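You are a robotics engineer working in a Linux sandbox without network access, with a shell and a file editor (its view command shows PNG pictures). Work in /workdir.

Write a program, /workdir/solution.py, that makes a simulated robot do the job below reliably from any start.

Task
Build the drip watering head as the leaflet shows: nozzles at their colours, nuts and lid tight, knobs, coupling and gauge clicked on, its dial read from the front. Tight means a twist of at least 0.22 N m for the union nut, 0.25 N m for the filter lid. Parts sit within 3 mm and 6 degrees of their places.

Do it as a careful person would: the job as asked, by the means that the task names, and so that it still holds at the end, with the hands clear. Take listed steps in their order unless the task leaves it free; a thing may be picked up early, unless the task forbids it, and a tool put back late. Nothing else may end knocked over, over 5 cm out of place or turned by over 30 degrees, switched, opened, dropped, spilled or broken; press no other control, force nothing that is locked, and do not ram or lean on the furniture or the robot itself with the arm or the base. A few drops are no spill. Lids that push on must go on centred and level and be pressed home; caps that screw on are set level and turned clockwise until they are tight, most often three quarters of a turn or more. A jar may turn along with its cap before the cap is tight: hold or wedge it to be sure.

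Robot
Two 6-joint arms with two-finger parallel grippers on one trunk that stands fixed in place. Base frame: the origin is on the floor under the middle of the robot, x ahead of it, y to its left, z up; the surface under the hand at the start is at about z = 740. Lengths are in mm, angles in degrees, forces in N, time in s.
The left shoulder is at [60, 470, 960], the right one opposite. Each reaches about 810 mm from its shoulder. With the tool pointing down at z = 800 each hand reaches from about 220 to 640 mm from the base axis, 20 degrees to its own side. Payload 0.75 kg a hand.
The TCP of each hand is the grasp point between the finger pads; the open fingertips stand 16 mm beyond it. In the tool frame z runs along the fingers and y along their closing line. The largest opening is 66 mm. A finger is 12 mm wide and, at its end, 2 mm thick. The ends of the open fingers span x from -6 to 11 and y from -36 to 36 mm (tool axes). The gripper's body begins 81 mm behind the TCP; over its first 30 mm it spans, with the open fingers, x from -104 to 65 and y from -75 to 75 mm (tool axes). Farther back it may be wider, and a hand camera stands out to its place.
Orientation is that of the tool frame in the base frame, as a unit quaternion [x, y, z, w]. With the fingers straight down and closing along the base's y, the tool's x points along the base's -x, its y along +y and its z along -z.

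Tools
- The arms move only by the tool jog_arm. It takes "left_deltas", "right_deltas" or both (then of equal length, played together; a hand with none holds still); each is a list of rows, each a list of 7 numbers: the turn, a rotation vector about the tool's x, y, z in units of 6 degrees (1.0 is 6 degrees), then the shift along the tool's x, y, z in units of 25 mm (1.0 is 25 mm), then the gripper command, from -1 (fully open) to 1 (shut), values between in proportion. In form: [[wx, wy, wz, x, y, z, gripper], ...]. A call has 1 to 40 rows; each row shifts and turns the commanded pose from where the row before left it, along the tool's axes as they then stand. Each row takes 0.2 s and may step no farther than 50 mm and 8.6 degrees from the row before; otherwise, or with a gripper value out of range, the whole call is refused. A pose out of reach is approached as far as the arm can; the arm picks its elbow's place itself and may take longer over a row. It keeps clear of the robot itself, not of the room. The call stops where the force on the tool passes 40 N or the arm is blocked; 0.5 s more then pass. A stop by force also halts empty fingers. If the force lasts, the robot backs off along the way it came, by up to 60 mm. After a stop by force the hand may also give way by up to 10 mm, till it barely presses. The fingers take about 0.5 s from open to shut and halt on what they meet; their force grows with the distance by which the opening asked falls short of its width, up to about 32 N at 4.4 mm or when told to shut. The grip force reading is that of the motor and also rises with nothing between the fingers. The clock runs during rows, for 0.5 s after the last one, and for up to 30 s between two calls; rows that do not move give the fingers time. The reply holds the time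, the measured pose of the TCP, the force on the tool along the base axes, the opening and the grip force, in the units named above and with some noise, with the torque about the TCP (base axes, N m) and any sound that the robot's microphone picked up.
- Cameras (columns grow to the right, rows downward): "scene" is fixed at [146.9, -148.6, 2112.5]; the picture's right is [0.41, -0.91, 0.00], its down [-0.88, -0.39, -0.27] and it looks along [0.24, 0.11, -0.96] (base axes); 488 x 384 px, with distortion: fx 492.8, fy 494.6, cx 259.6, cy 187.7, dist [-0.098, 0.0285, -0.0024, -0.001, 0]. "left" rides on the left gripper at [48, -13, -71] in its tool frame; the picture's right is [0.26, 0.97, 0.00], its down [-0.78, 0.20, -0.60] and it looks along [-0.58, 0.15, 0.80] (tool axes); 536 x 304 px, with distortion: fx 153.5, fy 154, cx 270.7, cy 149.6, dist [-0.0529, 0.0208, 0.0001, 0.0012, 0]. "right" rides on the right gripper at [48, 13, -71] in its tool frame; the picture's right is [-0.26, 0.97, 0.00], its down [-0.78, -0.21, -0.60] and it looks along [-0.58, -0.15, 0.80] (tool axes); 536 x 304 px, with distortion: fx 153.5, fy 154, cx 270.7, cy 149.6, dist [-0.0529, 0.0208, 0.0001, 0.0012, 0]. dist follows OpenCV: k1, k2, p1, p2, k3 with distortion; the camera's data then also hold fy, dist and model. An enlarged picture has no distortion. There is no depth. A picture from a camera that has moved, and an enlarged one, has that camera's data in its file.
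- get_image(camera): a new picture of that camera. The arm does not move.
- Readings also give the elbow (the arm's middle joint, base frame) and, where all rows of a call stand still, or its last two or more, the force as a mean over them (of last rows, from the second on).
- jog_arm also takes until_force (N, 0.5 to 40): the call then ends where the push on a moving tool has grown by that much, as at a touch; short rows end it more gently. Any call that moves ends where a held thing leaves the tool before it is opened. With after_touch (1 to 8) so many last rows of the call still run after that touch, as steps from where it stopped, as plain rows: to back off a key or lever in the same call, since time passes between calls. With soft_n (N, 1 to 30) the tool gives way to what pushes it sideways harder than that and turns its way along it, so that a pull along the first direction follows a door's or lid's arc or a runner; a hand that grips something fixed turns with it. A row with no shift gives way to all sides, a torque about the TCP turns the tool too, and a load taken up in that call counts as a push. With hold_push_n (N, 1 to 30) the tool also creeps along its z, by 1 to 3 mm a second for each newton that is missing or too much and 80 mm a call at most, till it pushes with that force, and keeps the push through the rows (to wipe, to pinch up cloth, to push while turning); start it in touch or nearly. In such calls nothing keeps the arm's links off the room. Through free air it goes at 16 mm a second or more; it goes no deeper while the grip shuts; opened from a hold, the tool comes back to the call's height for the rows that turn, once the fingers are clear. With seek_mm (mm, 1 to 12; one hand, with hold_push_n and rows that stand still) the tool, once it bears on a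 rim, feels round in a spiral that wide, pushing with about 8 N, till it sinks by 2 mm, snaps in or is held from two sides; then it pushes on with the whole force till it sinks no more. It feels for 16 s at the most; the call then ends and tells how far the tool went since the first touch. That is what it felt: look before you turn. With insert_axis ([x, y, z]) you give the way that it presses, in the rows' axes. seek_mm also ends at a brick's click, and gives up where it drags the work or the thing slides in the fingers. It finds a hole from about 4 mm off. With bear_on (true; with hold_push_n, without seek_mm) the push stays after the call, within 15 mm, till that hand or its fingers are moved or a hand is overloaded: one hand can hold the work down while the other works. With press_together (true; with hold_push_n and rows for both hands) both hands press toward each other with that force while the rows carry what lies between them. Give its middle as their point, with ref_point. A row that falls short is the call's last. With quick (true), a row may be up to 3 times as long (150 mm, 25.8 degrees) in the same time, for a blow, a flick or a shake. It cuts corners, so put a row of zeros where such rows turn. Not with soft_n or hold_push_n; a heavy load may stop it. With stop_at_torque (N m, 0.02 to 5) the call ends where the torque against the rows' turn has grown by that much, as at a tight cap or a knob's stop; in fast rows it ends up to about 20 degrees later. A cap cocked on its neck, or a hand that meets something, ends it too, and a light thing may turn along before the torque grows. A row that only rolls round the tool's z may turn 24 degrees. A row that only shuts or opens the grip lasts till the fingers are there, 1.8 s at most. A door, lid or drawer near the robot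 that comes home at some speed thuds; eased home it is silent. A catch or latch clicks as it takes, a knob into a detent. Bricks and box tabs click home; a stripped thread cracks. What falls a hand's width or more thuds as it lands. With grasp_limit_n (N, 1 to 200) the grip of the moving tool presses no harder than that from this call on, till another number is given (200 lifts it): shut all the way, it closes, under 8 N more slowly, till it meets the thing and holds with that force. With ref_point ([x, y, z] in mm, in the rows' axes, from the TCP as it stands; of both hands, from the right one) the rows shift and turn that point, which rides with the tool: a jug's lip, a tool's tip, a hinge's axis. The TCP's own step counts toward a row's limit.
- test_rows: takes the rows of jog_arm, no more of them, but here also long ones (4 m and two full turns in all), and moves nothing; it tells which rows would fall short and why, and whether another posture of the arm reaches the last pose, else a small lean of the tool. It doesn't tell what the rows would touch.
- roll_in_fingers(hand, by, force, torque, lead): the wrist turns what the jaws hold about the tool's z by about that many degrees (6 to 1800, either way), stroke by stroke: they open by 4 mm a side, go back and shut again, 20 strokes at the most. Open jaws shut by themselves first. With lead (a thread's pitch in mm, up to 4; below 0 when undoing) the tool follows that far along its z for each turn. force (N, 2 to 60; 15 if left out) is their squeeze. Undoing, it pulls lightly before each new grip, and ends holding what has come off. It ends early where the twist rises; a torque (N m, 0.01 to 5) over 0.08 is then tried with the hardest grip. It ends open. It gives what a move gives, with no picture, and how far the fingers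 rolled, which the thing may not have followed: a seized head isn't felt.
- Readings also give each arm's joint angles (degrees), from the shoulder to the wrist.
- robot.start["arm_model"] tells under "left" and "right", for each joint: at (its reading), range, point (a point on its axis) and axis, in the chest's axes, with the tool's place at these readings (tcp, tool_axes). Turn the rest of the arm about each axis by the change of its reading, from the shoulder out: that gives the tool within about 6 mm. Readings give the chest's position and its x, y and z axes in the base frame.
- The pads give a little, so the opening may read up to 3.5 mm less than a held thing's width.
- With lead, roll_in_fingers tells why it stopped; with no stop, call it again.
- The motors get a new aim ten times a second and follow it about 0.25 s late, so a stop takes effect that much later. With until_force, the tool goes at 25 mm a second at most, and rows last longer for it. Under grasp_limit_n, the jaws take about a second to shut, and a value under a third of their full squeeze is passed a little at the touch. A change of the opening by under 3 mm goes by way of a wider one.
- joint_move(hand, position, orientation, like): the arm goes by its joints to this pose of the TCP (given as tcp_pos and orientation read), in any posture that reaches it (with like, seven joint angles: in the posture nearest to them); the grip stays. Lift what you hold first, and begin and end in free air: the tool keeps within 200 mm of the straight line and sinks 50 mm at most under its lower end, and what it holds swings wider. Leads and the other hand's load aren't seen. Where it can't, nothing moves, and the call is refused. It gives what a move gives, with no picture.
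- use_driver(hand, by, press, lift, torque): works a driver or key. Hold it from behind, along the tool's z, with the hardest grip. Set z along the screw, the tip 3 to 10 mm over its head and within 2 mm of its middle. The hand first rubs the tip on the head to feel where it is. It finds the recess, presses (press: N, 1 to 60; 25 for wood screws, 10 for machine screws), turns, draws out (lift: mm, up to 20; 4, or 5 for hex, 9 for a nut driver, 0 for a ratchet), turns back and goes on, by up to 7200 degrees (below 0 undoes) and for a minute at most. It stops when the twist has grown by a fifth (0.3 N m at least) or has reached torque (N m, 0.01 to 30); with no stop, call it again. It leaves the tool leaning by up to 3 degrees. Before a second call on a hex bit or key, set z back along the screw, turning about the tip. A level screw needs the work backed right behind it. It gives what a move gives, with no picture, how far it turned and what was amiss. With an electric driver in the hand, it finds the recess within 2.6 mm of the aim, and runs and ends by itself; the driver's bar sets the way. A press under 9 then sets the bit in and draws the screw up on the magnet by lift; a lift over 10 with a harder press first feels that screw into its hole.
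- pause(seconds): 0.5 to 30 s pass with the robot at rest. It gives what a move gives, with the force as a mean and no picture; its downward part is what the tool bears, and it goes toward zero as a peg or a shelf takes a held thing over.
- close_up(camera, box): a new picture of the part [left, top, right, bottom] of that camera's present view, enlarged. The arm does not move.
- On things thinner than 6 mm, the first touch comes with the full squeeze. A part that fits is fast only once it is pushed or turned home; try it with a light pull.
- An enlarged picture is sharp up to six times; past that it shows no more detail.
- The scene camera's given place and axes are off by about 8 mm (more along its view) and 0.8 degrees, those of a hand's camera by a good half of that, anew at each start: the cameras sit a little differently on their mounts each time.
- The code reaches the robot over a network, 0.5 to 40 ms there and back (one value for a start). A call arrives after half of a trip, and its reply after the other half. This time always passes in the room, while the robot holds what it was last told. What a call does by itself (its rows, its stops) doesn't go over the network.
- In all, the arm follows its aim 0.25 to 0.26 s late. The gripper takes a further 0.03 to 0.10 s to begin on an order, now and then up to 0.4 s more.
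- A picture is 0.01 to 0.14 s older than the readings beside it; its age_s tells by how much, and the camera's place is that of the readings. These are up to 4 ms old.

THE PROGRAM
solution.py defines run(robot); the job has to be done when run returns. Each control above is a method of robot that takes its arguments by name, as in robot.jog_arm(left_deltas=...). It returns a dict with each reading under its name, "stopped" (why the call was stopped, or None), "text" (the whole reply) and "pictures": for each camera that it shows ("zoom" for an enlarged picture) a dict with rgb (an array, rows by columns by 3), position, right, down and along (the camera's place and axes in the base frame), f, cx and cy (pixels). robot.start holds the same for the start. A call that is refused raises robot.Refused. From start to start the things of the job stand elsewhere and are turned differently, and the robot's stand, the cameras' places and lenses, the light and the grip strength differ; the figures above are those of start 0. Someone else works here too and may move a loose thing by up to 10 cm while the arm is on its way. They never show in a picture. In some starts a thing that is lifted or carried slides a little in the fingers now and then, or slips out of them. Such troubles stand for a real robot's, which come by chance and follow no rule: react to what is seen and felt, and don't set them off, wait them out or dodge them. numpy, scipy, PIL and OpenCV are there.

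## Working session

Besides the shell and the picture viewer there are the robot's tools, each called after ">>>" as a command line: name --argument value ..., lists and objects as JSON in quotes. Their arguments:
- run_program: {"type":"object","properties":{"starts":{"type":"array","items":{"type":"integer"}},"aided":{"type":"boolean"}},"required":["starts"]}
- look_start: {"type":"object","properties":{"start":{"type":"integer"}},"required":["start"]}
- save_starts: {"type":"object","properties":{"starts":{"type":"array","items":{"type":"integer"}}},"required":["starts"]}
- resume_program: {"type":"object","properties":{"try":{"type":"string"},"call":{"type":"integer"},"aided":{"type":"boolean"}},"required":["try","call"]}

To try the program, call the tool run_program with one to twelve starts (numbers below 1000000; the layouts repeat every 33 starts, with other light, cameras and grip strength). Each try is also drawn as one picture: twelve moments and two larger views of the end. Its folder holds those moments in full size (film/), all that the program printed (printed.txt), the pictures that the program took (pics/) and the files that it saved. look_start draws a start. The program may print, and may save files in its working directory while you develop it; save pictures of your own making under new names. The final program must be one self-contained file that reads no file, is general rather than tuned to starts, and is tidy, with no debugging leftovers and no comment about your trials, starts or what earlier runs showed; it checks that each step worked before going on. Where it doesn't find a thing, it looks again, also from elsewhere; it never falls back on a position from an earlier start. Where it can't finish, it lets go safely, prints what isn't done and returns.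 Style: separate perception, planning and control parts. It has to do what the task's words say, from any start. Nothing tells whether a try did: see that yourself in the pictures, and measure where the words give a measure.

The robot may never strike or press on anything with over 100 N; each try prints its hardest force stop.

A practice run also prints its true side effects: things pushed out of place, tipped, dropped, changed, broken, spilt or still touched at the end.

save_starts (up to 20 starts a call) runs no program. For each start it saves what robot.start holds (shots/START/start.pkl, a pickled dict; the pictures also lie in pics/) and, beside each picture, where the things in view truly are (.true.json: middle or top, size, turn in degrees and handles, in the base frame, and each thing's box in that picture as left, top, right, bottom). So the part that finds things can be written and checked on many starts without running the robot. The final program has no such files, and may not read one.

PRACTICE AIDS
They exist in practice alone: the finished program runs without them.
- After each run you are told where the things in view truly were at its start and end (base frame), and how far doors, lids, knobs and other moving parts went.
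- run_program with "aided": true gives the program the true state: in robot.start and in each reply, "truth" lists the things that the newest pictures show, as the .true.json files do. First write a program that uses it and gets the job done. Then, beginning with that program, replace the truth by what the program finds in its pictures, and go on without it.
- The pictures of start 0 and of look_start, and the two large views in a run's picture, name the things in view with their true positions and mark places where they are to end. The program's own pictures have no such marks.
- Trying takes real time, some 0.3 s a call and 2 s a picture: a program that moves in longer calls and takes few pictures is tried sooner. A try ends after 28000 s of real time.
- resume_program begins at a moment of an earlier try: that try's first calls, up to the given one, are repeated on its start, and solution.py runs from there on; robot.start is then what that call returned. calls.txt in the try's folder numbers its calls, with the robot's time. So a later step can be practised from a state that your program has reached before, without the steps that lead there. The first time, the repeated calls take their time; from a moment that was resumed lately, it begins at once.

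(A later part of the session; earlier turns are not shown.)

```bash
cd /workdir; cat src/40_calibration.py src/50_planning.py
```

```text
# ======================================================================================
# Perception: where the hands, their cameras and the plate truly are
# ======================================================================================

def picture_pose(picture):
    axes = np.column_stack([picture["right"], picture["down"], picture["along"]])
    return pose(picture["position"], Rotation.from_matrix(axes).as_matrix())


def read_pose(reply, hand):
    return pose(reply[hand + "_tcp_pos"], Rotation.from_quat(reply[hand + "_orientation"]).as_matrix())


@dataclass(eq=False)
class Mark:
    """A thing that stands still at a known height while it is looked at."""
    x: float
    y: float
    z: float
    yaw: float = 0.0

    @property
    def pose(self):
        return flat_pose(self.x, self.y, self.z, self.yaw)


class Calibration:
    """Learns from sightings of marks how far each arm lies from its readings.

    For each arm it keeps the joints' zero errors, their give under the arm's weight, and a turn of
    the camera about the fingertips.
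    """

    SPREAD = np.array([2.0, 2.0, 2.0, 4.0, 2.5, 4.0] + [0.02, 0.15, 0.5, 0.7, 0.7, 0.02] + [0.35] * 3)
    NOISE = np.array([0.35] * 3 + [0.1] * 3)

    def __init__(self, start):
        chest = np.array(start["chest position"])
        self.arms = {h: Kinematics(start["arm_model"][h], chest) for h in HANDS}
        self.mounts = {h: inverse(read_pose(start, h)) @ picture_pose(start["pictures"][h]) for h in HANDS}
        self.errors = {h: np.zeros(len(self.SPREAD)) for h in HANDS}
        self.sightings = {h: [] for h in HANDS}

    def joint_errors(self, hand, angles):
        return self.errors[hand][:6] + self.errors[hand][6:12] * self.arms[hand].weight_torques(angles)

    def read_angles(self, hand, true):
        """The readings at which an arm's joints stand at true angles."""
        return true - self.joint_errors(hand, true - self.arms[hand].errors)

    def mount(self, hand):
        return moved(pose(FINGERTIP), np.r_[0, 0, 0, self.errors[hand][12:]]) @ pose(-FINGERTIP) @ self.mounts[hand]

    def add_sighting(self, hand, angles, mark, seen):
        """Takes in a mark's pose as the camera saw it. The first sightings and the latest ones are kept."""
        sightings = self.sightings[hand]
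        sightings.append((angles, self.arms[hand].weight_torques(angles), mark, seen))
        if len(sightings) > 24:
            del sightings[10]
        for _ in range(4):
            if self.refine() < 0.2:
                break
        self.arms[hand].errors = self.joint_errors(hand, angles)

    def refine(self):
        """One step of robust least squares over all sightings; gives the step's size."""
        n = len(self.SPREAD)
        marks = list(dict.fromkeys(sighting[2] for hand in HANDS for sighting in self.sightings[hand]))
        stiffness = np.r_[np.tile(self.SPREAD ** -2, 2), np.full(3 * len(marks), 1e-4)]
        normal = np.diag(stiffness)
        pull = -stiffness * np.r_[self.errors["left"], self.errors["right"], np.zeros(3 * len(marks))]
        for side, hand in enumerate(HANDS):
            errors, mount = self.errors[hand], self.mount(hand)
            for angles, torques, mark, seen in self.sightings[hand]:
                tool, joints = self.arms[hand].jacobian(angles + errors[:6] + errors[6:12] * torques, FINGERTIP)
                miss = twist_between(tool @ pose(FINGERTIP), mark.pose @ inverse(mount @ seen) @ pose(FINGERTIP)) / self.NOISE
                jacobian, first = np.zeros((6, len(stiffness))), n * side
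                jacobian[:, first:first + 12] = np.c_[joints, joints * torques]
                jacobian[3:, first + 12:first + n] = tool[:3, :3]
                first = 2 * n + 3 * marks.index(mark)
                jacobian[:2, first:first + 2] = -np.eye(2)
                jacobian[:, first + 2] = -np.r_[np.radians(np.cross(UP, carry(tool, FINGERTIP) - mark.pose[:3, 3])), UP]
                jacobian /= self.NOISE[:, None]
                trust = max(0.02, 1 / (1 + miss @ miss / 25))
                normal += trust * jacobian.T @ jacobian
                pull += trust * jacobian.T @ miss
        step = np.linalg.solve(normal, pull)
        for side, hand in enumerate(HANDS):
            self.errors[hand] += step[side * n:side * n + n]
        for mark, (x, y, yaw) in zip(marks, step[2 * n:].reshape(-1, 3)):
            mark.x, mark.y, mark.yaw = mark.x + x, mark.y + y, mark.yaw + yaw
        return np.abs(step[:2 * n]).max()


def find_mount(picture, mount, gap):
    """Where the camera sits on the hand, from its picture of the open fingertips."""
    shape, tips = finger_shape(gap), pose(turn=tool_turn(0))
    shape.lines = [(a - FINGERTIP, b - FINGERTIP) for a, b in shape.lines]
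    view, fits = View(picture, tips @ pose(-FINGERTIP) @ mount), []
    for depth in (-7, 0, 7):
        start, _ = slide(view, shape, shifted(tips, depth * unit(view.eye)), 16, 0.8)
        fits.append(fit_edges(view, shape, start, [8, 8, 8, 0.4, 0.4, 0.4], 1.5, prior=tips, worth=40))
    best = max(fits, key=lambda fit: fit.score)
    return pose(FINGERTIP) @ inverse(best.pose) @ view.camera, best.score


# ======================================================================================
# Planning
# ======================================================================================

@dataclass
class Bench:
    """What is known of the things on the table."""
    plate: Mark = None
    seats: list = field(default_factory=list)       # in the order of the leaflet
    loose: list = field(default_factory=list)       # parts that lie about
    boards: list = field(default_factory=list)      # the near and far corners of boxes that hold the boards
    last_seen: dict = field(default_factory=dict)   # where a part of each kind went missing
    back: float = 700.0                             # from here on the leaflet may lean

    @property
    def open_seats(self):
        return [seat for seat in self.seats if not seat.done]

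    def place(self, seat, z=0.0):
        return carry(self.plate.pose, (seat.x, seat.y, z))

    def mounted(self, without=None):
        return [Part(seat.kind, self.plate.pose @ seat.at(seat.height))
                for seat in self.seats if seat.height is not None and seat is not without]

    def beneath(self, seat):
        """The parts that lie open to view on the same fitting, while this one is not there yet."""
        below = [other for other in self.seats if other.done and (other.x, other.y) == (seat.x, seat.y)]
        return [] if seat.height is not None else below[-1:] if seat.kind is NUT else below

    def solids(self, without=None):
        """The cylinders that the parts fill, but for one loose part or one seat's."""
        return np.vstack([NO_SOLIDS] + [part.solids for part in self.loose + self.mounted(without) if part is not without])

    def patches(self, colour):
        """Sets of points that bound the known parts and the label of a colour."""
        labels = [carry(self.plate.pose, LABEL_CORNERS + (seat.x, 0, 0)) for seat in self.seats if seat.kind is NOZZLES.get(colour)]
        return labels + [part.hull for part in self.loose + self.mounted() if part.kind.colour == colour]

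    def grounded(self, part):
        """The part's pose, raised or lowered to the table or the plate if it is seen that near to them."""
        hull = part.hull
        on_plate = (abs(carry(inverse(self.plate.pose), hull)[:, :2]) < PLATE_SIZE[:2] - 2).all(1)
        above = (hull[:, 2] - TABLE - PLATE_SIZE[2] * on_plate).min()
        return shifted(part.pose, -above * UP) if above < 4 else part.pose

    def missing(self):
        """The kinds of the parts that are still needed and have not been seen well."""
        needed = Counter(seat.kind for seat in self.seats if seat.height is None)
        return needed - Counter(part.kind for part in self.loose if part.score > WELL_SEEN)

    def outline_boards(self):
        for kit in KITS:
            hulls = [part.hull[:, :2] for part in self.loose if part.kind in kit and part.score > WELL_SEEN]
            if hulls:
                low, high = np.vstack(hulls).min(0) - (40, 55), np.vstack(hulls).max(0) + (40, 55)
                outward = np.array([0, 300 * np.sign(low[1] + high[1])])
                self.boards.append((np.minimum(low, low + outward), np.maximum(high, high + outward)))
        self.back = max([carry(self.plate.pose, PLATE_CORNERS)[:, 0].max() + 30] + [high[0] for _, high in self.boards])

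    def board_overlap(self, points):
        """How deep level points reach into the boxes of the boards."""
        return max([-1e3] + [np.minimum(points - low, high - points).min(-1).max() for low, high in self.boards])


class Room:
    """How high things stand over each spot of the table, for things grown sideways by several margins."""

    CELL, COLUMNS, ROWS = 2.0, 550, 800

    def __init__(self, bench, without=None):
        solids = bench.solids(without)
        if bench.plate:
            solids = np.vstack([solids, PLATE.solids(bench.plate.pose)])
        lean = length(unit(solids[:, 3:6] - solids[:, :3])[:, :2])
        tops = solids[:, [2, 5]].max(1) + lean * solids[:, 6]
        self.heights = {}
        for margin in (2, 7, 16):
            leaflet = 2 * (np.arange(self.COLUMNS) * self.CELL + margin - bench.back).clip(min=0)
            heights = self.heights[margin] = np.tile(np.float32(TABLE + leaflet), (self.ROWS, 1))
            for low, high in bench.boards if margin > 2 else ():
                cv2.rectangle(heights, *self.cells([low, high]).tolist(), BOARD, -1)
            if bench.plate:
                slab = carry(bench.plate.pose, PLATE_CORNERS + margin * np.sign(PLATE_CORNERS))
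                cv2.fillConvexPoly(heights, self.cells(slab), TABLE + PLATE_SIZE[2])
            heights[:, :round((STAND_FRONT + margin / 2) / self.CELL)] = STAND_TOP
            for k in tops.argsort():
                width = round(2 * (solids[k, 6] + margin) / self.CELL)
                cv2.line(heights, *self.cells([solids[k, :3], solids[k, 3:6]]).tolist(), tops[k], width)

    def cells(self, points):
        cells = np.asarray(points)[:, :2] / self.CELL + (0.5, self.ROWS / 2 + 0.5)
        return cells.clip(0, (self.COLUMNS - 1, self.ROWS - 1)).astype(np.int32)

    def clearance(self, points, margin):
        """How far the points stay above all things."""
        columns, rows = self.cells(points).T
        return (points[:, 2] - self.heights[margin][rows, columns]).min()

    def cost(self, chain, tool, gap):
        """How awkward a pose of a hand is: infinite where it is out of reach or touches something."""
        if tool[2, 2] > -0.55 or chain.span(tool) > chain.REACH - 13:
            return np.inf
        fingers, hand = carry(tool, finger_skin(gap)), carry(tool, HAND_SKIN)
        if self.clearance(fingers, 2) < 0 or self.clearance(hand, 7) < 4:
            return np.inf
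        crowding = max(0, -self.clearance(fingers, 7) - 8) + max(0, 20 - self.clearance(hand, 16))
        return reach_cost(chain, tool) + 0.12 * crowding

    def way(self, chain, start, goal, skin):
        """Postures that lift a hand, take it across over all things and lower it into the goal."""
        for level in np.arange(min(start[2, 3], goal[2, 3]), TABLE + 260, 15) if goal[2, 3] < TABLE + 260 else [0]:
            ends = [drawn_in(chain, shifted(tool, UP * max(0, level - tool[2, 3]))) for tool in (start, goal)]
            across = np.vstack([carry(chain.forward(angles), skin) for angles in np.linspace(*ends, 16)])
            if across[:, 2].min() > BOARD + 60 and self.clearance(across, 16) > 18:
                break
        steep = [drawn_in(chain, shifted(tool, UP * np.clip(level - tool[2, 3], 0, 20))) for tool in (start, goal)]
        return [steep[0], *ends, steep[1], drawn_in(chain, goal)]


def reach_cost(chain, tool):
    """How awkward a pose is for an arm. The robot keeps clear of its stand by its readings, so these count too."""
    angles, span = chain.backward(tool), chain.span(tool)
    if angles is None or angles[4] < 24:
        return np.inf
    if tool[0, 3] < STAND_FRONT + 150:
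        x, _, z = carry(chain.forward(angles - chain.errors), HAND_SKIN).T
        if ((x < STAND_FRONT + 5) & (z < STAND_TOP + 5)).any():
            return np.inf
    lean = angle_between(tool[:3, 2], -UP)
    return ((max(0, span - 555) / 15) ** 2 + (max(0, 300 - span) / 40) ** 2 + (lean / 22) ** 2
            + (angles[3] / 45) ** 2 + (angles[5] / 140) ** 2 + (max(0, abs(angles[5]) - 150) / 6) ** 2)


def drawn_in(chain, tool):
    """The posture for a pose, or for the nearest one toward the shoulder that is within reach."""
    inward = unit((chain.shoulder - tool[:3, 3]) * (1, 1, 0))
    for way, tilt in itertools.product(range(0, 120, 6), (0, 4, -4)):
        angles = chain.backward(moved(tool, np.r_[way * inward, tilt * np.cross(UP, inward)]))
        if angles is not None:
            return angles
    raise Trouble(f"no posture near {tool[:3, 3].round()}")


def innermost(chain):
    """How near to the robot a hand can still turn a nut."""
    angles = drawn_in(chain, pose((250, 0, TABLE + 60), tool_turn(0)))
    return STAND_FRONT + 62 + max(0, (chain.forward(angles) - chain.forward(angles - chain.errors))[0, 3])


def parking(chain):
    side = np.sign(chain.shoulder[1])
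    return pose((300, 400 * side, TABLE + 240), tool_turn(-15 * side))


def viewpoint(chain, mount, target, distance, pitch=0, turn=0):
    """A pose in which the hand's camera sees a target from a distance, clear of the fingers; None if there is none."""
    sight = unit(np.r_[-0.18 * unit(mount[:2, 3]), 1])
    for less, lean in itertools.product((1, 0.8, 0.6), range(pitch, 56, 5)):
        axes = tool_turn(heading(target - chain.shoulder) + turn, lean)
        tool = pose(target - axes @ (mount[:3, 3] + less * distance * sight), axes)
        tool = shifted(tool, tool[:3, 2] * min(0, (TABLE + 150 - tool[2, 3]) / tool[2, 2]))
        if chain.span(tool) < chain.REACH - 14 and chain.backward(tool) is not None:
            return tool
    return None


# --- Taking a part from one place to another ------------------------------------------

YAWS = np.arange(0, 360, 15)


@dataclass
class Transfer:
    cost: float = np.inf
    hand: str = None
    hold: np.ndarray = None     # the part's pose in the tool's frame
    twist: np.ndarray = None    # how the part's frame is turned first to suit the hand
    target: np.ndarray = None   # the pose into which it is put
    gap: float = None           # how far the fingers are opened to take it


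def cheapest(transfers):
    return min(transfers, key=lambda transfer: transfer.cost, default=Transfer())


def opening(kind, play=18):
    return 9 if kind is GASKET else min(66, kind.grip_width + play)


def holds(kind, pitches):
    """Poses that a part may have in the hand. The gasket is taken by its wall."""
    for pitch, side in itertools.product(pitches, (-1, 1) if kind is GASKET else (0,)):
        axes = tool_turn(0, pitch)
        yield inverse(pose((0, side * (GASKET_WALL + 0.8), kind.grip_height + 3) - axes @ PAD, axes))


def twists(part):
    """The turns of a part's frame that leave it as it looks, and after which level jaws can close on it."""
    if abs(part.pose[2, 2]) > 0.7:
        return [flat_pose(0, 0, 0, yaw) for yaw in YAWS]
    level = flat_pose(0, 0, 0, heading(part.pose[2]))
    ends = [level] + [level @ pose(2 * part.kind.middle, rot((0, 180, 0)))] * part.kind.reversible
    return [end @ flat_pose(0, 0, 0, yaw) for end in ends for yaw in (0, 180)]


def wall_costs(chain, tools):
    """The gasket's wall is best taken where it is highest, with the jaws closing across the arm, which is exact that way."""
    outward = unit((tools[:, :3, 3] - chain.shoulder) * (1, 1, 0))
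    return 0.5 * (tools[:, 2, 3].max() - tools[:, 2, 3]) + 4 * (tools[:, :3, 1] * outward).sum(1) ** 2


class Planner:
    """Chooses the hand, the grip and the places for each move."""

    EASY = 12.0         # a transfer that costs less needs no stop on the way
    STOP = 6.0          # the cost of a stop on the way

    def __init__(self, bench, chains):
        self.bench, self.chains = bench, chains

    def transfer(self, room, part, targets, pitches, matched=False):
        """The easiest way to bring a part into one of the target poses; if matched, into the one of its own turn."""
        turns, best = twists(part), Transfer()
        for gap, narrow in ((opening(part.kind), 0), (opening(part.kind, 7), 8)):
            if best.cost < np.inf:
                break
            for (hand, chain), hold in itertools.product(self.chains.items(), holds(part.kind, pitches)):
                tools = [part.pose @ turn @ inverse(hold) for turn in turns]
                take = np.array([room.cost(chain, tool, gap) for tool in tools]) + narrow
                if part.kind is GASKET:
                    take += wall_costs(chain, np.array(tools))
                if take.min() < best.cost:
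                    put = np.array([room.cost(chain, target @ inverse(hold), opening(part.kind) - 8) for target in targets])
                    i, k = [(take + put).argmin()] * 2 if matched else (take.argmin(), put.argmin())
                    best = cheapest([best, Transfer(take[i] + put[k], hand, hold, turns[i], targets[k], gap)])
        return best

    def to_seat(self, part, seat, room=None):
        if not part.upright:
            return Transfer()
        targets = [self.bench.plate.pose @ seat.at(seat.rest + 4, yaw - part.dial) for yaw in YAWS]
        pitches = range(0, int(part.kind.steepest) + 1, 5)
        return self.transfer(room or Room(self.bench, part), part, targets, pitches, matched=part.kind is GAUGE)

    def free_spots(self, room, kind, near, keep_out=None):
        """Places on the bare table, far enough from all things, the handiest first."""
        spots, around = [], np.vstack([circle(kind.radius + r, TABLE + 1, 24) for r in (-8, 10, 28)])
        for spot in lattice((255, 575, 9), (-440, 440, 23), (0, 0, 1)):
            outside = keep_out is None or cv2.pointPolygonTest(keep_out, tuple(spot[:2]), True) < -70
            if outside and room.clearance(around + spot, 7) > 0:
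                spots.append(spot)
        chosen = []
        reaches = np.array([[length((spot - chain.shoulder)[:2]) for chain in self.chains.values()] for spot in spots])
        for unease in (abs(reaches[:, 0] - 400), abs(reaches[:, 1] - 400), reaches.max(1) / 2) if spots else ():
            unease = unease + 0.15 * length(np.array(spots)[:, :2] - near[:2])
            chosen += [k for k in unease.argsort()[:2] if k not in chosen]
        return [spots[k] for k in chosen]

    def raisable(self, room, part):
        """Whether a part that lies can be taken so that the same grip sets it upright."""
        return any(room.cost(chain, part.pose @ turn @ inverse(hold), opening(part.kind)) < self.EASY
                   for chain in self.chains.values() for hold in holds(part.kind, (-40, 45, 50)) for turn in twists(part))

    def to_table(self, part, seat=None, keep_out=None):
        """The easiest way to set a part on the table, as upright as can be, and then handy for its seat.

        A squat part that is let go at a slant falls upright by itself.
        """
        room, kind = Room(self.bench, part), part.kind
        pitches = range(0, 46, 5) if part.upright else range(-180, 180, 5)
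        spots = self.free_spots(room, kind, part.centre, keep_out)
        for lean in (0, 30, 90) if kind.radius > 0.75 * kind.height else (0, 90):
            turns = [rot(UP * yaw) @ rot((0, way, 0)) for yaw in YAWS for way in {lean, -lean}]
            transfers = []
            for x, y, _ in spots:
                targets = [kind.resting(x, y, TABLE, turn) for turn in turns]
                targets = [target for target in targets if lean < 90 or self.raisable(room, Part(kind, target))]
                transfer = self.transfer(room, part, targets, pitches) if targets else Transfer()
                if transfer.cost < np.inf and seat and not lean:
                    staged = Part(kind, transfer.target, dial=part.dial - heading(transfer.twist[:, 0]))
                    transfer.cost += min(self.to_seat(staged, seat, room).cost, 40)
                transfers.append(transfer)
            if cheapest(transfers).cost < np.inf or part.pose[2, 2] > 0.99:
                break
        return cheapest(transfers)

    def next_move(self, part, seat):
        """A transfer that brings a part nearer to its seat, and whether it ends there."""
        direct = self.to_seat(part, seat)
        if direct.cost > self.EASY:
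            staged = self.to_table(part, seat)
            if staged.cost + self.STOP < direct.cost:
                return staged, False
        if direct.cost == np.inf:
            raise Trouble(f"no way to take the {part.kind.name} at {part.centre.round()}")
        return direct, True

    def to_rest(self, hand, load, near):
        """Where a part that is in the hand already is best set down: upright, if the hold allows it."""
        room, chain, kind = Room(self.bench), self.chains[hand], load.kind
        spots = self.free_spots(room, kind, near)
        upright, as_held = [rot(UP * yaw) for yaw in YAWS], [tool_turn(yaw, 10) @ load.pose[:3, :3] for yaw in YAWS]
        for turns, drop in itertools.product((upright, as_held), (0, 4, 10)):
            targets = [kind.resting(x, y, TABLE + drop, turn) for x, y, _ in spots for turn in turns]
            best = cheapest(Transfer(room.cost(chain, target @ inverse(load.pose), opening(kind) - 8), target=target)
                            for target in targets)
            if best.cost < np.inf:
                return best.target
        raise Trouble(f"no place to put the {kind.name} down")

    def screwing(self, place):
        """The hand that turns a nut or a lid."""
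        return min(self.chains, key=lambda hand: length((place - self.chains[hand].shoulder)[:2]))

    def pressing(self, seat):
        """The hand, and its pose on the plate, that presses a part home from above."""
        room, (gap, top) = Room(self.bench, seat), PRESSED[seat.kind]
        place, presses = self.bench.place(seat, seat.home + top), []
        clear, steepest = UP * max(0, seat.rim + 4 - seat.home - top), 20 if seat.kind in RINGS else 40
        for (hand, chain), pitch, turn in itertools.product(self.chains.items(), range(0, steepest + 1, 5), range(-90, 91, 15)):
            yaw = heading(place - chain.shoulder) + turn
            tool = pose(place, tool_turn(yaw, pitch)) @ pose(-FINGERTIP)
            cost = room.cost(chain, shifted(tool, clear), gap) + max(0, chain.span(tool) - 530) / 15
            if seat.high_side is not None:
                cost += 20 * np.cos(np.radians(yaw - self.bench.plate.yaw - seat.high_side)) ** 2
            presses.append(Transfer(cost, hand, target=tool))
        if cheapest(presses).cost == np.inf:
            raise Trouble(f"no way to press the {seat.kind.name} home")
        return cheapest(presses).hand, inverse(self.bench.plate.pose) @ cheapest(presses).target

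    # --- Bringing the plate within reach ----------------------------------------------

    def plate_cost(self, plate, limits):
        """How awkward the work that is left would be with the plate in a pose, and whether it could be done."""
        corners = carry(plate, PLATE_CORNERS)[:, :2]
        border = np.linspace(corners, np.roll(corners, 1, 0), 12).reshape(-1, 2)
        cost = 0.4 * max(0, TABLE_FRONT + 8 - corners[:, 0].min()) + 0.3 * max(0, self.bench.board_overlap(border))
        feasible = True
        for seat in self.bench.open_seats:
            place = carry(plate, (seat.x, seat.y, 0))
            reaches = {hand: length((place - chain.shoulder)[:2]) for hand, chain in self.chains.items()}
            sides = [np.sign(part.centre[1]) for part in self.bench.loose if part.kind is seat.kind]
            pitch = max(0, reaches["left" if sum(sides) > 0 else "right"] - 560) / 3.4
            cost += min((pitch / 22) ** 2 + 0.5 * max(0, pitch - seat.kind.steepest), 5)
            if seat.fastening == "screw":
                hand = self.screwing(place)
                cost += (max(0, reaches[hand] - 555) / 10) ** 2 + (max(0, limits[hand] + 5 - place[0]) / 6) ** 2
                feasible &= reaches[hand] < 579 and place[0] > limits[hand] - 5
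        return cost, feasible

    def plate_goal(self):
        """The shift that brings the plate where it is best worked on, or None if it stands well enough."""
        plate, limits = self.bench.plate.pose, {hand: innermost(chain) for hand, chain in self.chains.items()}
        shifts = lattice((270, 450, 19), (-120, 120, 25), (TABLE, TABLE, 1)) - plate[:3, 3]
        costs = np.array([self.plate_cost(shifted(plate, shift), limits)[0] for shift in shifts]) + 0.01 * length(shifts)
        cost, feasible = self.plate_cost(plate, limits)
        best = shifts[costs.argmin()]
        return None if (feasible and cost < costs.min() + 5) or length(best) < 8 else best

    def swept(self, shift):
        """The level outline of the plate's way."""
        corners = carry(self.bench.plate.pose, PLATE_CORNERS)
        return cv2.convexHull(np.vstack([corners, corners + shift, corners + shift * (1, 0, 0)])[:, :2].astype(np.float32))

    def next_stroke(self, shift):
        """The first part of a shift of the plate: it is drawn out between the boards before it goes sideways."""
        corners = carry(self.bench.plate.pose, PLATE_CORNERS)[:, :2]
        border = np.linspace(corners, np.roll(corners, 1, 0), 24).reshape(-1, 2)
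        overlaps = [self.bench.board_overlap(border + share * shift[:2]) for share in np.linspace(0, 1, 12)]
        if max(overlaps) > max(overlaps[0], overlaps[-1], 0) + 4 and abs(shift[0]) > 15:
            shift = shift * (1, 0, 0)
        return shift / np.ceil(length(shift) / 150)

    def pulling_grips(self, shift):
        """For each hand a pose and an opening at one of the plate's posts, from which both can shift it."""
        room, plate, options = Room(self.bench), self.bench.plate.pose, {hand: [] for hand in HANDS}
        for (hand, chain), (x, y, radius) in itertools.product(self.chains.items(), PLATE_POSTS):
            grips, gap = [], 2 * radius + 15
            for (z, shallow), pitch, turn in itertools.product(((26, 0), (33, 0.7), (41, 4)), (5, 15, 25, 35, 42),
                                                               range(-45, 46, 15)):
                post = carry(plate, (x, y, z))
                axes = tool_turn(heading(post - chain.shoulder) + turn, pitch)
                tool = pose(post - axes @ FINGERTIP, axes)
                cost = room.cost(chain, tool, gap)
                if cost < np.inf:
                    cost += 0.5 * reach_cost(chain, shifted(tool, shift)) + shallow - 0.7 * (pitch / 22) ** 2
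                    grips.append((cost, tool, gap))
            options[hand] += sorted(grips, key=lambda grip: grip[0])[:12]
        pairs = [(a[0] + b[0] + 2 * self.pull_softness((a[1], b[1]), shift), a, b)
                 for a, b in itertools.product(*options.values()) if length((a[1] - b[1])[:3, 3]) > 100]
        for cost, *grips in sorted(pairs, key=lambda pair: pair[0]):
            left, right = (carry(tool, np.vstack([HAND_SKIN, finger_skin(gap)[::5]])) for _, tool, gap in grips)
            if cost < np.inf and cdist(left, right).min() > 28:
                return {hand: grip[1:] for hand, grip in zip(HANDS, grips)}
        raise Trouble("the hands cannot both get hold of the plate")

    def pull_softness(self, tools, shift):
        """The mm per N by which two arms give when they pull the plate: each is stiff only toward its shoulder."""
        stiffness = np.zeros((3, 3))
        for tool, chain in zip(tools, self.chains.values()):
            lever, out = (carry(tool, FINGERTIP) - self.bench.plate.pose[:3, 3])[:2], unit((tool[:3, 3] - chain.shoulder)[:2])
            wrench = np.vstack([np.eye(2), (-lever[1], lever[0])])
            stiffness += wrench @ (np.eye(2) / 11 + np.outer(out, out) / 1.7) @ wrench.T
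        pull = np.r_[unit(shift[:2]), 0]
        return pull @ np.linalg.solve(stiffness, pull)
```

```bash
cd /workdir; cat src/60_control.py
```

```text
# ======================================================================================
# Control
# ======================================================================================

class Stopped(Trouble):
    """The robot ended a move by itself."""


class Arm:
    """Moves one hand to true poses, allowing for the give and the friction of its joints."""

    SCATTER = np.array([0.08, 0.15, 0.15, 0.12, 0.12, 0.15])    # degrees by which a small step may miss
    REVERSAL = np.array([0.4, 4.0, 1.5, 0.4, 0.4, 0.4])         # how much worse it is where it turns back
    STIFFNESS = np.array([0.75, 4.6, 4.0, 0.18, 0.65, 0.18])    # N m per degree

    def __init__(self, body, hand):
        self.body, self.hand, self.chain = body, hand, body.calibration.arms[hand]
        self.lens = body.robot.start["pictures"][hand]
        self.grip, self.load, self.load_gap = -1.0, None, 0.0      # the load is a part in the tool's frame
        self.read(body.robot.start)
        self.forget_command()

    def read(self, reply):
        """Takes the readings; the pose is told more finely than the joint angles, so both are used."""
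        angles = np.array(reply[self.hand + "_joint angles"])[Kinematics.JOINTS]
        tool, jacobian = self.chain.jacobian(angles)
        noise = np.array([0.1] * 3 + [0.06] * 3)
        jacobian, miss = jacobian / noise[:, None], twist_between(tool, read_pose(reply, self.hand)) / noise
        self.angles = angles + np.linalg.solve(jacobian.T @ jacobian + np.eye(6) / 0.04 ** 2, jacobian.T @ miss)
        self.gap, self.force = reply[self.hand + "_finger_gap"], length(reply[self.hand + "_wrist_force"])

    def forget_command(self):
        self.command, self.lead, self.way = self.angles.copy(), np.zeros(6), np.zeros(6)

    @property
    def true_angles(self):
        return self.angles + self.body.calibration.joint_errors(self.hand, self.angles)

    @property
    def tool(self):
        return self.chain.forward(self.true_angles)

    @property
    def camera(self):
        return self.tool @ self.body.calibration.mount(self.hand)

    @property
    def held(self):
        return self.load.carried(self.tool)

    @property
    def holding(self):
        return self.load is not None and self.gap > max(self.load_gap - 6, 0.4 * self.load_gap)

    def trail(self, angles, way):
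        """How far the joints stay behind their command when they have last moved that way."""
        load = self.chain.weight_torques(angles)[1]
        friction = np.array([0.13, 0.17 + 0.08 * load, 0.28, 0.11, 0.18, 0.1])
        return way * friction + (0, 0.55 - 0.13 * load, 0, 0, 0, 0)

    def rows_to(self, command):
        """One row, or as many as it takes, to a command for the joints."""
        step = inverse(self.chain.forward(self.command)) @ self.chain.forward(command)
        turn = rotvec(step[:3, :3])
        if length(turn) > 8.4 or length(step[:3, 3]) > 49:
            return self.rows_to((self.command + command) / 2) + self.rows_to(command)
        self.command = command
        return [[*(turn / 6), *(step[:3, 3] / 25), self.grip]]

    def still(self, count):
        return [[0.0] * 6 + [self.grip]] * count

    def rows_through(self, postures, give=0):
        """Rows that take the joints through true angles."""
        rows, last = [], self.angles
        for true in postures:
            angles = self.body.calibration.read_angles(self.hand, true)
            self.way = np.where(abs(angles - last) > 0.015, np.sign(angles - last), self.way)
            rows += self.rows_to(angles + self.lead + self.trail(angles, self.way) + give)
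            last = angles
        return rows

    def posture(self, goal):
        angles = self.chain.backward(goal)
        if angles is None:
            raise Trouble(f"the {self.hand} hand cannot reach {goal[:3, 3].round()}")
        return angles

    def way_through(self, corners, pace):
        """Postures through the given ones, about `pace` mm apart, with a soft start and end."""
        corners = np.array([self.true_angles, *corners])
        tools = [self.chain.forward(angles) for angles in corners]
        steps = [max(length(twist_between(a, b)[:3]) / pace, 1e-6) for a, b in zip(tools, tools[1:])]
        marks = np.r_[0, np.cumsum(np.maximum(steps, np.abs(np.diff(corners, axis=0)).max(1) / 7))]
        count = int(marks[-1]) + 1 + 2 * (marks[-1] > 0.3)
        speeds = np.minimum(np.minimum(np.arange(count) + 1.5, count - np.arange(count) - 0.3), 3)
        if speeds.max() * marks[-1] > 1.15 * speeds.sum():
            speeds = np.insert(speeds, count // 2, speeds.max())
        stops = np.cumsum(speeds) / speeds.sum() * marks[-1]
        return np.column_stack([np.interp(stops, marks, joint) for joint in corners.T])

    def straight(self, goals):
        """Postures on straight lines through the goals."""
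        corners, postures = [self.tool, *goals], []
        for a, b in zip(corners, corners[1:]):
            twist = twist_between(a, b)
            count = int(max(length(twist[:3]) / 15, length(twist[3:]) / 5)) + 1
            postures += [self.posture(moved(a, twist * k / count)) for k in range(1, count + 1)]
        return postures

    def relax(self):
        """Rows that take the strain off the shoulder and the elbow, which would otherwise creep on."""
        way = self.way * (1, 0, 0, 1, 1, 1)
        command = self.command + self.trail(self.angles, way) - self.trail(self.angles, self.way)
        self.way = way
        return self.still(1) + self.rows_to(command)

    def learn_lead(self, share):
        """Beyond its trail, a joint that has just moved shows the lead that it needs."""
        self.lead += share * (self.command - self.angles - self.trail(self.angles, self.way) - self.lead)

    def move(self, *goals, pace=30.0, rest=True):
        self.body.move({self: self.straight(goals)}, pace, rest)

    def nudge(self, goal, point, slack):
        """One small step of those joints that help to bring a point of the tool to its place in the goal.

        `slack` is the twist by which it may miss. Returns False where no step is worth making.
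        """
        tool, jacobian = self.chain.jacobian(self.true_angles, point)
        jacobian = jacobian / np.array(slack)[:, None]
        miss = twist_between(tool @ pose(point), goal @ pose(point)) / slack
        risk = ((jacobian * self.SCATTER) ** 2).sum(0)
        best, step = miss @ miss - 1, None
        for use in itertools.product((0, 1), repeat=6):
            part = jacobian * use
            trial = np.linalg.solve(part.T @ part + np.eye(6) * 1e-3, part.T @ miss)
            cost = length(miss - part @ trial) ** 2 + risk @ (use * np.where(trial * self.way > 0, 0.3, self.REVERSAL))
            if cost < best:
                best, step = cost, trial
        if step is None:
            return False
        way = np.where(step != 0, np.sign(step), self.way)
        command = self.command + step + self.trail(self.angles, way) - self.trail(self.angles, self.way)
        self.way = way
        rows = self.rows_to(command - 0.4 * step) + self.rows_to(command)
        self.body.play({self: rows + (self.relax() if step[1:3].any() else [])})
        self.learn_lead(0.4)
        return True

    def settle(self, goal, point=FINGERTIP, slack=(0.2, 0.2, 0.5, 0.5, 0.5, 1.0), tries=10):
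        """Brings the tool to a pose near by; gives the twist that is left."""
        for _ in range(tries):
            if not self.nudge(goal, point, slack):
                break
        return twist_between(self.tool @ pose(point), goal @ pose(point))

    def creep(self, goal, push=0.0, point=FINGERTIP):
        """One slow move to a pose near by, where it may meet something; `push` is a further force downward."""
        step = self.posture(goal) - self.true_angles
        worthwhile = abs(step) > self.SCATTER
        self.way = self.way * worthwhile
        postures = self.way_through([self.true_angles + step * worthwhile], 4)
        self.body.play({self: self.rows_through(postures, self.give_for(-push * UP, point))})

    def sink(self, goal, point=FINGERTIP):
        """Lowers the tool into a pose without passing it, and presses little if something is in the way."""
        aim = 2.5
        for _ in range(4):
            above = carry(self.tool, point)[2] - carry(goal, point)[2]
            if above < 0.5:
                break
            aim = aim if above > aim + 3 else max(min(0, aim - 0.7 * above), -1.5)
            self.creep(shifted(goal, UP * aim))

    def ease(self, push=0.0):
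        """Rows that take all strain off the arm where it stands, but for a push downward."""
        self.way = np.zeros(6)
        command = self.angles + self.lead + self.trail(self.angles, self.way) + self.give_for(-push * UP, FINGERTIP)
        return self.rows_to((self.command + command) / 2) + self.rows_to(command)

    @property
    def rolled(self):
        """The last joint's angle, counted clockwise as seen from above."""
        return self.chain.sense * self.angles[5]

    @property
    def roll_lag(self):
        return self.chain.sense * self.command[5] - self.rolled

    def roll(self, by, step, **options):
        """Turns the last joint on; tells whether it went all the way."""
        count = int(np.ceil(abs(by) / step))
        self.command = self.command + np.eye(6)[5] * self.chain.sense * by
        rows = [[0, 0, by / count / 6, 0, 0, 0, self.grip]] * count
        stopped = self.body.call("jog_arm", **{self.hand + "_deltas": rows}, **options)["stopped"]
        if stopped:
            self.forget_command()
        return not stopped

    def give_for(self, force, point):
        """By how much the joints must be commanded on to push with a force at a point of the tool."""
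        _, jacobian = self.chain.jacobian(self.true_angles, point)
        return np.degrees(jacobian[:3]).T @ force / 1000 / self.STIFFNESS

    def open_to(self, gap, **options):
        self.grip = float(np.clip(1 - gap / 33, -1, 1))
        return self.body.play({self: self.still(1)}, **options)

    def picture(self, box):
        box = [int(round(side)) for side in box]
        return self.body.robot.close_up(camera=self.hand, box=box)["pictures"]["zoom"]

    def look(self, points, border=6):
        """An enlarged view of the hand's camera that takes in the points."""
        camera, lens = self.camera, self.lens
        local = carry(inverse(camera), points)
        flat = (local[:, :2] / np.maximum(local[:, 2:], 1)).clip(-2, 2)
        r2, (k1, k2) = (flat ** 2).sum(1, keepdims=True).clip(max=4), lens["dist"][:2]
        pixels = flat * (1 + k1 * r2 + k2 * r2 ** 2) * lens["f"] + (lens["cx"], lens["cy"])
        size = np.array(lens["rgb"].shape[1::-1])
        low, high = (pixels.min(0) - border).clip(0, size), (pixels.max(0) + border).clip(0, size)
        half = size / 2 * np.clip(((high - low) / size).max(), 1 / 6, 1)
        middle = ((low + high) / 2).clip(half, size - half)
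        return View(self.picture([*(middle - half), *(middle + half)]), camera, self.tool, self.gap)


class Body:
    """The robot: both arms and what is known of them."""

    def __init__(self, robot):
        self.robot, self.calibration = robot, Calibration(robot.start)
        self.arms = {hand: Arm(self, hand) for hand in HANDS}
        self.latched = False        # whether a catch was last heard to take, not to come off

    def call(self, name, **arguments):
        try:
            reply = getattr(self.robot, name)(**arguments)
        except self.robot.Refused as refusal:
            for arm in self.arms.values():
                arm.forget_command()
            raise Trouble(f"{name} was refused: {refusal}") from refusal
        for arm in self.arms.values():
            arm.read(reply)
        sounds = " ".join(line for line in reply["text"].split("\n") if line.startswith("heard"))
        for sound in re.findall("snap|click|pop", sounds):
            self.latched = sound != "pop"
        return reply

    def play(self, rows, **options):
        """Plays rows for one arm or both; a stop is a trouble."""
        count = max(map(len, rows.values()))
        rows = {arm: some + arm.still(count - len(some)) for arm, some in rows.items()}
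        for first in range(0, count, 40):
            deltas = {arm.hand + "_deltas": np.array(some[first:first + 40]).tolist() for arm, some in rows.items()}
            reply = self.call("jog_arm", **deltas, **options)
            if reply["stopped"]:
                for arm in rows:
                    arm.forget_command()
                raise Stopped(reply["stopped"])
        for arm in rows:
            if arm.load and not arm.holding:
                raise Trouble(f"the {arm.load.kind.name} slipped out of the hand")
        return reply

    def move(self, postures, pace=30.0, rest=True):
        """Moves one arm or both at once, each through its own postures."""
        self.play({arm: arm.rows_through(arm.way_through(some, pace)) + (arm.relax() if rest else [])
                   for arm, some in postures.items()})
        for arm in postures:
            arm.learn_lead(0.8)

    def travel(self, goals, room):
        """Takes hands over all things into their poses; a hand with no goal goes out of the way first."""
        for arm in self.arms.values():
            if arm not in goals and length((arm.tool - parking(arm.chain))[:3, 3]) > 40:
                self.move({arm: self.way(arm, parking(arm.chain), room)})
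        self.move({arm: self.way(arm, goal, room) for arm, goal in goals.items()},
                  pace=22 if any(arm.load for arm in goals) else 32)

    @staticmethod
    def way(arm, goal, room):
        skin = np.vstack([finger_skin(arm.gap)[::3], HAND_SKIN[::2]] + ([arm.load.hull] if arm.load else []))
        return room.way(arm.chain, arm.tool, goal, skin)

    def park(self, room):
        self.travel({arm: parking(arm.chain) for arm in self.arms.values()}, room)
```

```bash
cd /workdir; cat src/70_lookout.py src/90_job.py
```

```text
# ======================================================================================
# Control: taking the cameras where they are needed
# ======================================================================================

def around(centre, radius, below, above):
    return np.vstack([circle(radius, z, 8) for z in (-below, above)]) + centre


class Lookout:
    """Keeps the bench and the calibration up to date."""

    def __init__(self, body, bench):
        self.body, self.bench, self.calibration = body, bench, body.calibration
        self.votes = np.zeros((3, 3))

    def arm_for(self, point, favourite=None):
        """The arm that is nearer to a point, unless the favourite is about as near."""
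        return min(self.body.arms.values(), key=lambda arm: length(point - arm.chain.shoulder) - 110 * (arm is favourite))

    def go_and_look(self, arm, target, distance, width, pitch=0, turn=0):
        """A view of the given half width of a target, from a distance; None if the arm cannot give one."""
        goal = viewpoint(arm.chain, self.calibration.mount(arm.hand), target, distance, pitch, turn)
        if goal is None:
            return None
        self.body.travel({arm: goal}, Room(self.bench))
        return arm.look(target + np.outer((-width, width), arm.camera[:3, 0]), border=0)

    def obstacles(self, arm, without=None):
        return np.vstack([self.bench.solids(without)] + ([arm.held.solids] if arm.load else []))

    # --- The plate --------------------------------------------------------------------

    def take_plate(self, arm, view, fit, fresh):
        """Takes in a sighting of the plate; `fresh` if it may have moved since the last one."""
        if fresh:
            self.bench.plate = Mark(*fit.pose[:2, 3], TABLE, heading(fit.pose[:, 0]))
        seen = inverse(view.camera) @ fit.pose
        self.calibration.add_sighting(arm.hand, arm.angles, self.bench.plate, seen)
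        return arm.camera @ seen

    def see_plate(self, arm, view, fresh=False):
        """The plate's pose as a close view shows it."""
        others = self.obstacles(arm)
        fit = fit_plate(view, self.bench.plate.pose, 2.5, others)
        if fit.score < 0.68:
            wider = [fit_plate(view, self.bench.plate.pose, reach, others) for reach in (5, 25)]
            fit = max([fit] + [fit_plate(view, trial.pose, 2.5, others) for trial in wider], key=lambda fit: fit.score)
        if fit.score < 0.55 or fit.points < 60:
            raise Trouble("the plate is not seen where it was")
        jump = length(carry(fit.pose, PLATE_CORNERS) - carry(self.bench.plate.pose, PLATE_CORNERS)).min()
        return self.take_plate(arm, view, fit, fresh or jump > 4)

    def locate_plate(self):
        """Looks for the plate where it was, and then all over the table."""
        known = self.bench.plate
        targets = [(known.x, known.y)] if known else []
        targets += [(470, 20), (580, 20), (340, 20), (470, 180), (470, -150), (300, 180), (300, -150)]
        for turn, (x, y) in itertools.product((0, 30), targets):
            target = np.array([x, y, TABLE + 25])
            arm = self.arm_for(target)
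            view, others = self.go_and_look(arm, target, 440, 310, 10, turn), self.obstacles(arm)
            if view is None:
                continue
            fits = [find_plate(view, others)] + ([fit_plate(view, known.pose, 40, others)] if known else [])
            fit = max(fits, key=lambda fit: fit.score)
            if fit.score > 0.72 and fit.points > 150:
                self.bench.plate = Mark(*fit.pose[:2, 3], TABLE, heading(fit.pose[:, 0]))
                return
        raise Trouble("the plate is not to be found")

    def sight_plate(self, arm, views):
        """Looks at the whole plate from several sides, which teaches the arm where it is; gives how many views were good."""
        good = 0
        for distance, pitch, turn in views:
            view = self.go_and_look(arm, self.bench.plate.pose[:3, 3] + 30 * UP, distance, 240, pitch, turn)
            if view is None:
                continue
            fit = fit_plate(view, self.bench.plate.pose, 50, self.obstacles(arm))
            fit = fit_plate(view, fit.pose, 2.5, self.obstacles(arm))
            if fit.score > 0.72:
                self.votes += label_votes(view, fit.pose)
                self.take_plate(arm, view, fit, fresh=False)
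                good += 1
        return good

    def calibrate(self):
        """Finds each camera on its hand, and each arm's errors."""
        for arm in self.body.arms.values():
            picture = arm.picture([170, 80, 370, 200])
            self.calibration.mounts[arm.hand], _ = find_mount(picture, self.calibration.mounts[arm.hand], arm.gap)
        self.locate_plate()
        for arm in self.body.arms.values():
            if self.sight_plate(arm, [(380, 25, 0), (300, 20, -30), (280, 30, 25), (260, 12, 0)]) < 3:
                raise Trouble(f"the {arm.hand} camera does not show the plate well")

    def label_colours(self):
        orders = itertools.permutations(range(3))
        return [list(NOZZLES)[k] for k in max(orders, key=lambda order: self.votes[range(3), order].sum())]

    # --- The loose parts --------------------------------------------------------------

    def take_parts(self, view):
        """Takes in the parts that a view shows; of two in one place the better seen one stays."""
        bench = self.bench
        found = find_parts(view, KINDS, [carry(bench.plate.pose, PLATE_HULL)] + [part.hull for part in bench.mounted()])
        old = [part for part in bench.loose
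               if not view.shows(part.hull).all() or colour_share(view, part.kind, part.pose) > 0.1]
        bench.loose = []
        for part in sorted(old + found, key=lambda part: -part.score):
            apart = (length((part.centre - other.centre)[:2]) > max(0.8 * (part.kind.radius + other.kind.radius), 20)
                     for other in bench.loose)
            if all(apart) and part.centre[0] < bench.back + 60:
                bench.loose.append(part)

    def sweep(self, near, distance, width, margin, pitch, turn, others=NO_SOLIDS):
        """Views that cover the table, outward from a place, and overlap by a margin. One side is finished first."""
        cells, arm = lattice((220, 730, 18), (-570, 570, 39), (BOARD + 10, BOARD + 10, 1)), None
        other_side = (cells[:, 1] * np.sign(near[1]) < -60) & (abs(near[1]) > 150)
        cells = cells[np.argsort(length((cells - near)[:, :2]) + 400 * other_side)]
        while len(cells):
            target = cells[(abs(cells - cells[0])[:, :2] < (0.52 * width, 0.88 * width)).all(1)].mean(0) / 2 + cells[0] / 2
            arm, covered = self.arm_for(target, arm), length(cells - cells[0]) < 40
            view = self.go_and_look(arm, target, distance, width, pitch, turn - 0.5 * heading(target - arm.chain.shoulder))
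            if view is not None:
                covered |= np.all([view.shows(cells, others=others)]
                                  + [view.shows(cells + offset) for offset in around(0, margin, 10, 30)], axis=0)
                yield view
            cells = cells[~covered]

    def search(self, near, views, kind=None):
        """Looks over the table till all the parts needed, or those of one kind, are known."""
        def wanting():
            return kind in self.bench.missing() if kind else self.bench.missing()

        for part in self.bench.loose:
            part.score = min(part.score, 0.7)
        for pitch, turn in ((5, 0), (20, 35)):
            for view in itertools.islice(self.sweep(near, 360, 250, 42, pitch, turn), views if wanting() else 0):
                self.take_parts(view)
                if not wanting():
                    return

    def clutter(self, view, kind):
        """Sets a view right by what it shows of the plate, and tells its edges from those of the known things."""
        plate = self.bench.plate.pose
        fit = fit_plate(view, plate, 4, self.bench.solids())
        if fit.score > 0.65 and fit.points > 80:
            view.camera, view.tool = (plate @ inverse(fit.pose) @ at for at in (view.camera, view.tool))
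        return Clutter(view, kind, self.bench)

    def search_fallen(self, near, views, kind):
        """Looks for a part in any attitude, also on the plate, and makes sure of it from a second side."""
        solids, margin = PLATE.solids(self.bench.plate.pose), max(kind.radius, kind.height / 2)
        for view in itertools.islice(self.sweep(near, 230, 125, margin, 5, 0, solids), views):
            first = self.clutter(view, kind)
            for candidate, turn in itertools.product(first.candidates()[:2], (70, -70)):
                target = view.on_level(first.pixel(candidate), TABLE + 25)
                second = self.go_and_look(self.arm_for(target), target, 190, 100, 15, turn)
                fit = first.confirm(candidate, self.clutter(second, kind)) if second else Fit(candidate)
                if fit.score > (0.68 if kind.colour == "grey" else 0.56):      # the plate is grey too
                    self.bench.loose.append(Part(kind, self.bench.grounded(Part(kind, fit.pose))))
                    return

    def see_part(self, arm, part, reach):
        """Brings a part's pose up to date from where the hand stands; tells whether it was found."""
        view = arm.look(around(part.centre, part.kind.radius + reach, *[part.kind.height / 2] * 2))
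        fit = fit_resting(view, part, reach, np.vstack([self.obstacles(arm, part), PLATE.solids(self.bench.plate.pose)]))
        if fit.score > 0.5:
            part.pose, part.score = fit.pose, max(part.score, fit.score)
            self.see_dial(view, part, part.pose)
        return fit.score > 0.5

    def see_held(self, arm, sure=True):
        """Brings the hold up to date; `sure` if the part has been seen in it before."""
        view = arm.look(around(arm.held.centre, arm.load.kind.radius + 6, *[arm.load.kind.height / 2 + 4] * 2))
        fit = fit_held(view, arm.load, sure)
        if fit.score < 0.4:
            raise Trouble(f"the {arm.load.kind.name} is not seen between the fingers")
        arm.load.pose = inverse(view.tool) @ fit.pose
        self.see_dial(view, arm.load, fit.pose)

    @staticmethod
    def see_dial(view, part, at):
        if part.kind is GAUGE and at[2, 2] > 0.7:
            dial, match = read_dial(view, at)
            part.dial = dial if match > 0.35 else part.dial

    # --- The parts on the plate -------------------------------------------------------

    def seat_views(self, seat, arm):
        """Views of a seat, each with the plate's pose in it: from where the arm stands, if one is given, and from elsewhere."""
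        for pitch, turn in [(None, None)] * bool(arm) + [(0, 0), (10, 35), (10, -35)]:
            middle = self.bench.place(seat, seat.height + seat.kind.height / 2)
            if pitch is not None:
                arm = self.arm_for(middle, arm)
                goal = viewpoint(arm.chain, self.calibration.mount(arm.hand), middle, 150, pitch, turn)
                if goal is None:
                    continue
                self.body.travel({arm: goal}, Room(self.bench))
            view = arm.look(around(middle, 50, 25, seat.kind.height / 2 + 5))
            plate = self.see_plate(arm, view)
            view.camera = arm.camera
            yield view, plate

    def see_seated(self, seat, arm=None):
        """Tells whether a part is on its seat. If not, the seat counts as empty and the part as loose or as missing."""
        fits = []
        for view, plate in self.seat_views(seat, arm):
            fits.append(fit_seated(view, seat, plate, self.bench.solids(seat)))
            there, flat = judge_seat(view, seat, plate, fits[-1])
            if there:
                if seat.fastening == "none":
                    seat.fast, seat.done = flat, seat.done and flat
                if seat.kind is GASKET:
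                    seat.high_side = heading((inverse(plate) @ fits[-1].pose)[2])
                return True
        best = max(fits, key=lambda fit: fit.score, default=Fit(None))
        if best.score > WELL_SEEN and not seat.turned:
            self.bench.loose.append(Part(seat.kind, best.pose, best.score))
        self.bench.last_seen[seat.kind] = self.bench.place(seat, BOARD)
        seat.empty()
        return False


# ======================================================================================
# The job
# ======================================================================================

class Job:
    def __init__(self, robot):
        self.body, self.bench = Body(robot), Bench(seats=leaflet_steps(list(NOZZLES)))
        self.planner = Planner(self.bench, self.body.calibration.arms)
        self.lookout = Lookout(self.body, self.bench)
        self.hands = Hands(self.body, self.bench, self.lookout, self.planner)

    def get_ready(self):
        self.body.park(Room(self.bench))
        self.lookout.calibrate()
        self.bench.seats = leaflet_steps(self.lookout.label_colours())
        self.lookout.search(np.array([self.bench.plate.x, -200, TABLE]), 30)
        self.bench.outline_boards()

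    def find(self, kind):
        """A loose part of a kind: of those that are well seen, the nearest one to the robot."""
        for search, views in ((self.lookout.search_fallen, 20), (self.lookout.search, 30), (self.lookout.search_fallen, 80)):
            if kind in self.bench.missing():
                search(self.bench.last_seen.get(kind, self.bench.plate.pose[:3, 3]), views, kind)
        parts = [part for part in self.bench.loose if part.kind is kind]
        if not parts:
            raise Trouble(f"no {kind.name} is to be found")
        return min(parts, key=lambda part: length(part.centre[:2]) + 1000 * (part.score < WELL_SEEN))

    def bring(self, seat):
        """Takes a part to its seat, by way of the table where one grip does not do; gives the arm that put it on."""
        for _ in range(8):
            part = self.find(seat.kind)
            transfer, last = self.planner.next_move(part, seat)
            if self.hands.approach(part, transfer):
                arm = self.body.arms[transfer.hand]
                self.hands.pick(part, transfer)
                if last:
                    self.hands.insert(arm, seat, transfer.target)
                    return arm
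                self.hands.put_down(arm, transfer.target)
        raise Trouble(f"the {seat.kind.name} cannot be brought to its place")

    def clear_away(self, part, keep_out):
        transfer = self.planner.to_table(part, keep_out=keep_out)
        if transfer.cost == np.inf:
            raise Trouble(f"the {part.kind.name} cannot be taken out of the plate's way")
        if self.hands.approach(part, transfer):
            self.hands.pick(part, transfer)
            self.hands.put_down(self.body.arms[transfer.hand], transfer.target)

    def place_plate(self):
        """Slides the plate to where the hands reach all that is left to do."""
        for _ in range(10):
            shift = self.planner.plate_goal()
            if shift is None:
                return
            way = self.planner.swept(shift)
            blocking = [part for part in self.bench.loose
                        if cv2.pointPolygonTest(way, tuple(part.centre[:2]), True) > -part.kind.radius - 15]
            if blocking:
                self.clear_away(blocking[0], way)
            else:
                self.hands.drag(self.planner.next_stroke(shift))
                self.body.park(Room(self.bench))
                self.lookout.locate_plate()
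                for arm in self.body.arms.values():
                    self.lookout.sight_plate(arm, [(270, 15, 0)])

    def check(self, seat, arm=None):
        if not self.lookout.see_seated(seat, arm):
            raise Trouble(f"the {seat.kind.name} is not seen in its place")

    def fill(self, seat):
        """Does what is still to be done at a seat."""
        self.empty_hands()
        self.place_plate()
        self.check(seat, self.bring(seat) if seat.height is None else None)
        for _ in range(2):
            if not seat.fast:
                self.check(seat, self.hands.screw(seat) if seat.fastening == "screw" else self.hands.press(seat))
        if not seat.fast and seat.kind not in RINGS:        # a ring is also pressed flat by the part that follows it
            raise Trouble(f"the {seat.kind.name} is not fast")
        seat.done = True

    def empty_hands(self):
        for arm in self.body.arms.values():
            if arm.load:
                self.hands.put_down(arm, self.planner.to_rest(arm.hand, arm.load, arm.held.centre))

    def note_loss(self, arm):
        """A part has left the fingers; if that was over its seat, it may be in place."""
        lost, arm.load = arm.held, None
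        self.bench.last_seen[lost.kind] = lost.centre
        seat = self.bench.open_seats[0]
        if seat.kind is lost.kind and length((self.bench.place(seat) - lost.centre)[:2]) < 15:
            seat.height = seat.rest if seat.fastening == "screw" else seat.home

    def withdraw(self):
        """Takes the hands up and out of the work; a hand keeps the part that it carries."""
        for arm in self.body.arms.values():
            if arm.load and not arm.holding:
                self.note_loss(arm)
        for arm in self.body.arms.values():
            self.body.play({arm: arm.ease()})
            if not arm.load:
                arm.open_to(min(66, arm.gap + 12))
            if arm.tool[2, 3] < TABLE + 140:
                self.body.move({arm: [drawn_in(arm.chain, shifted(arm.tool, z * UP)) for z in (15, 35, 60)]}, pace=10)

    def recover(self):
        self.withdraw()
        self.lookout.locate_plate()
        self.empty_hands()
        for seat in self.bench.open_seats[:1]:
            for below in self.bench.beneath(seat):
                self.check(below)

    @staticmethod
    def succeeds(step, *arguments):
        try:
            step(*arguments)
        except (Trouble, ValueError, LookupError, ArithmeticError, cv2.error) as trouble:
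            print("Trouble:", trouble)
            return False
        return True

    def attempt(self, tries, step, *arguments):
        for _ in range(tries):
            if self.succeeds(step, *arguments):
                return True
            self.succeeds(self.recover)
        return False

    def build(self):
        failures = Counter()
        while self.bench.open_seats and failures[self.bench.open_seats[0]] < 10 and sum(failures.values()) < 40:
            seat = self.bench.open_seats[0]
            failures[seat] += not self.attempt(1, self.fill, seat)

    def finish(self):
        self.empty_hands()
        self.body.park(Room(self.bench))

    def run(self):
        if self.attempt(3, self.get_ready):
            self.build()
        self.attempt(3, self.finish)
        for seat in self.bench.open_seats:
            print("Not done:", seat.kind.name)


def run(robot):
    Job(robot).run()
```

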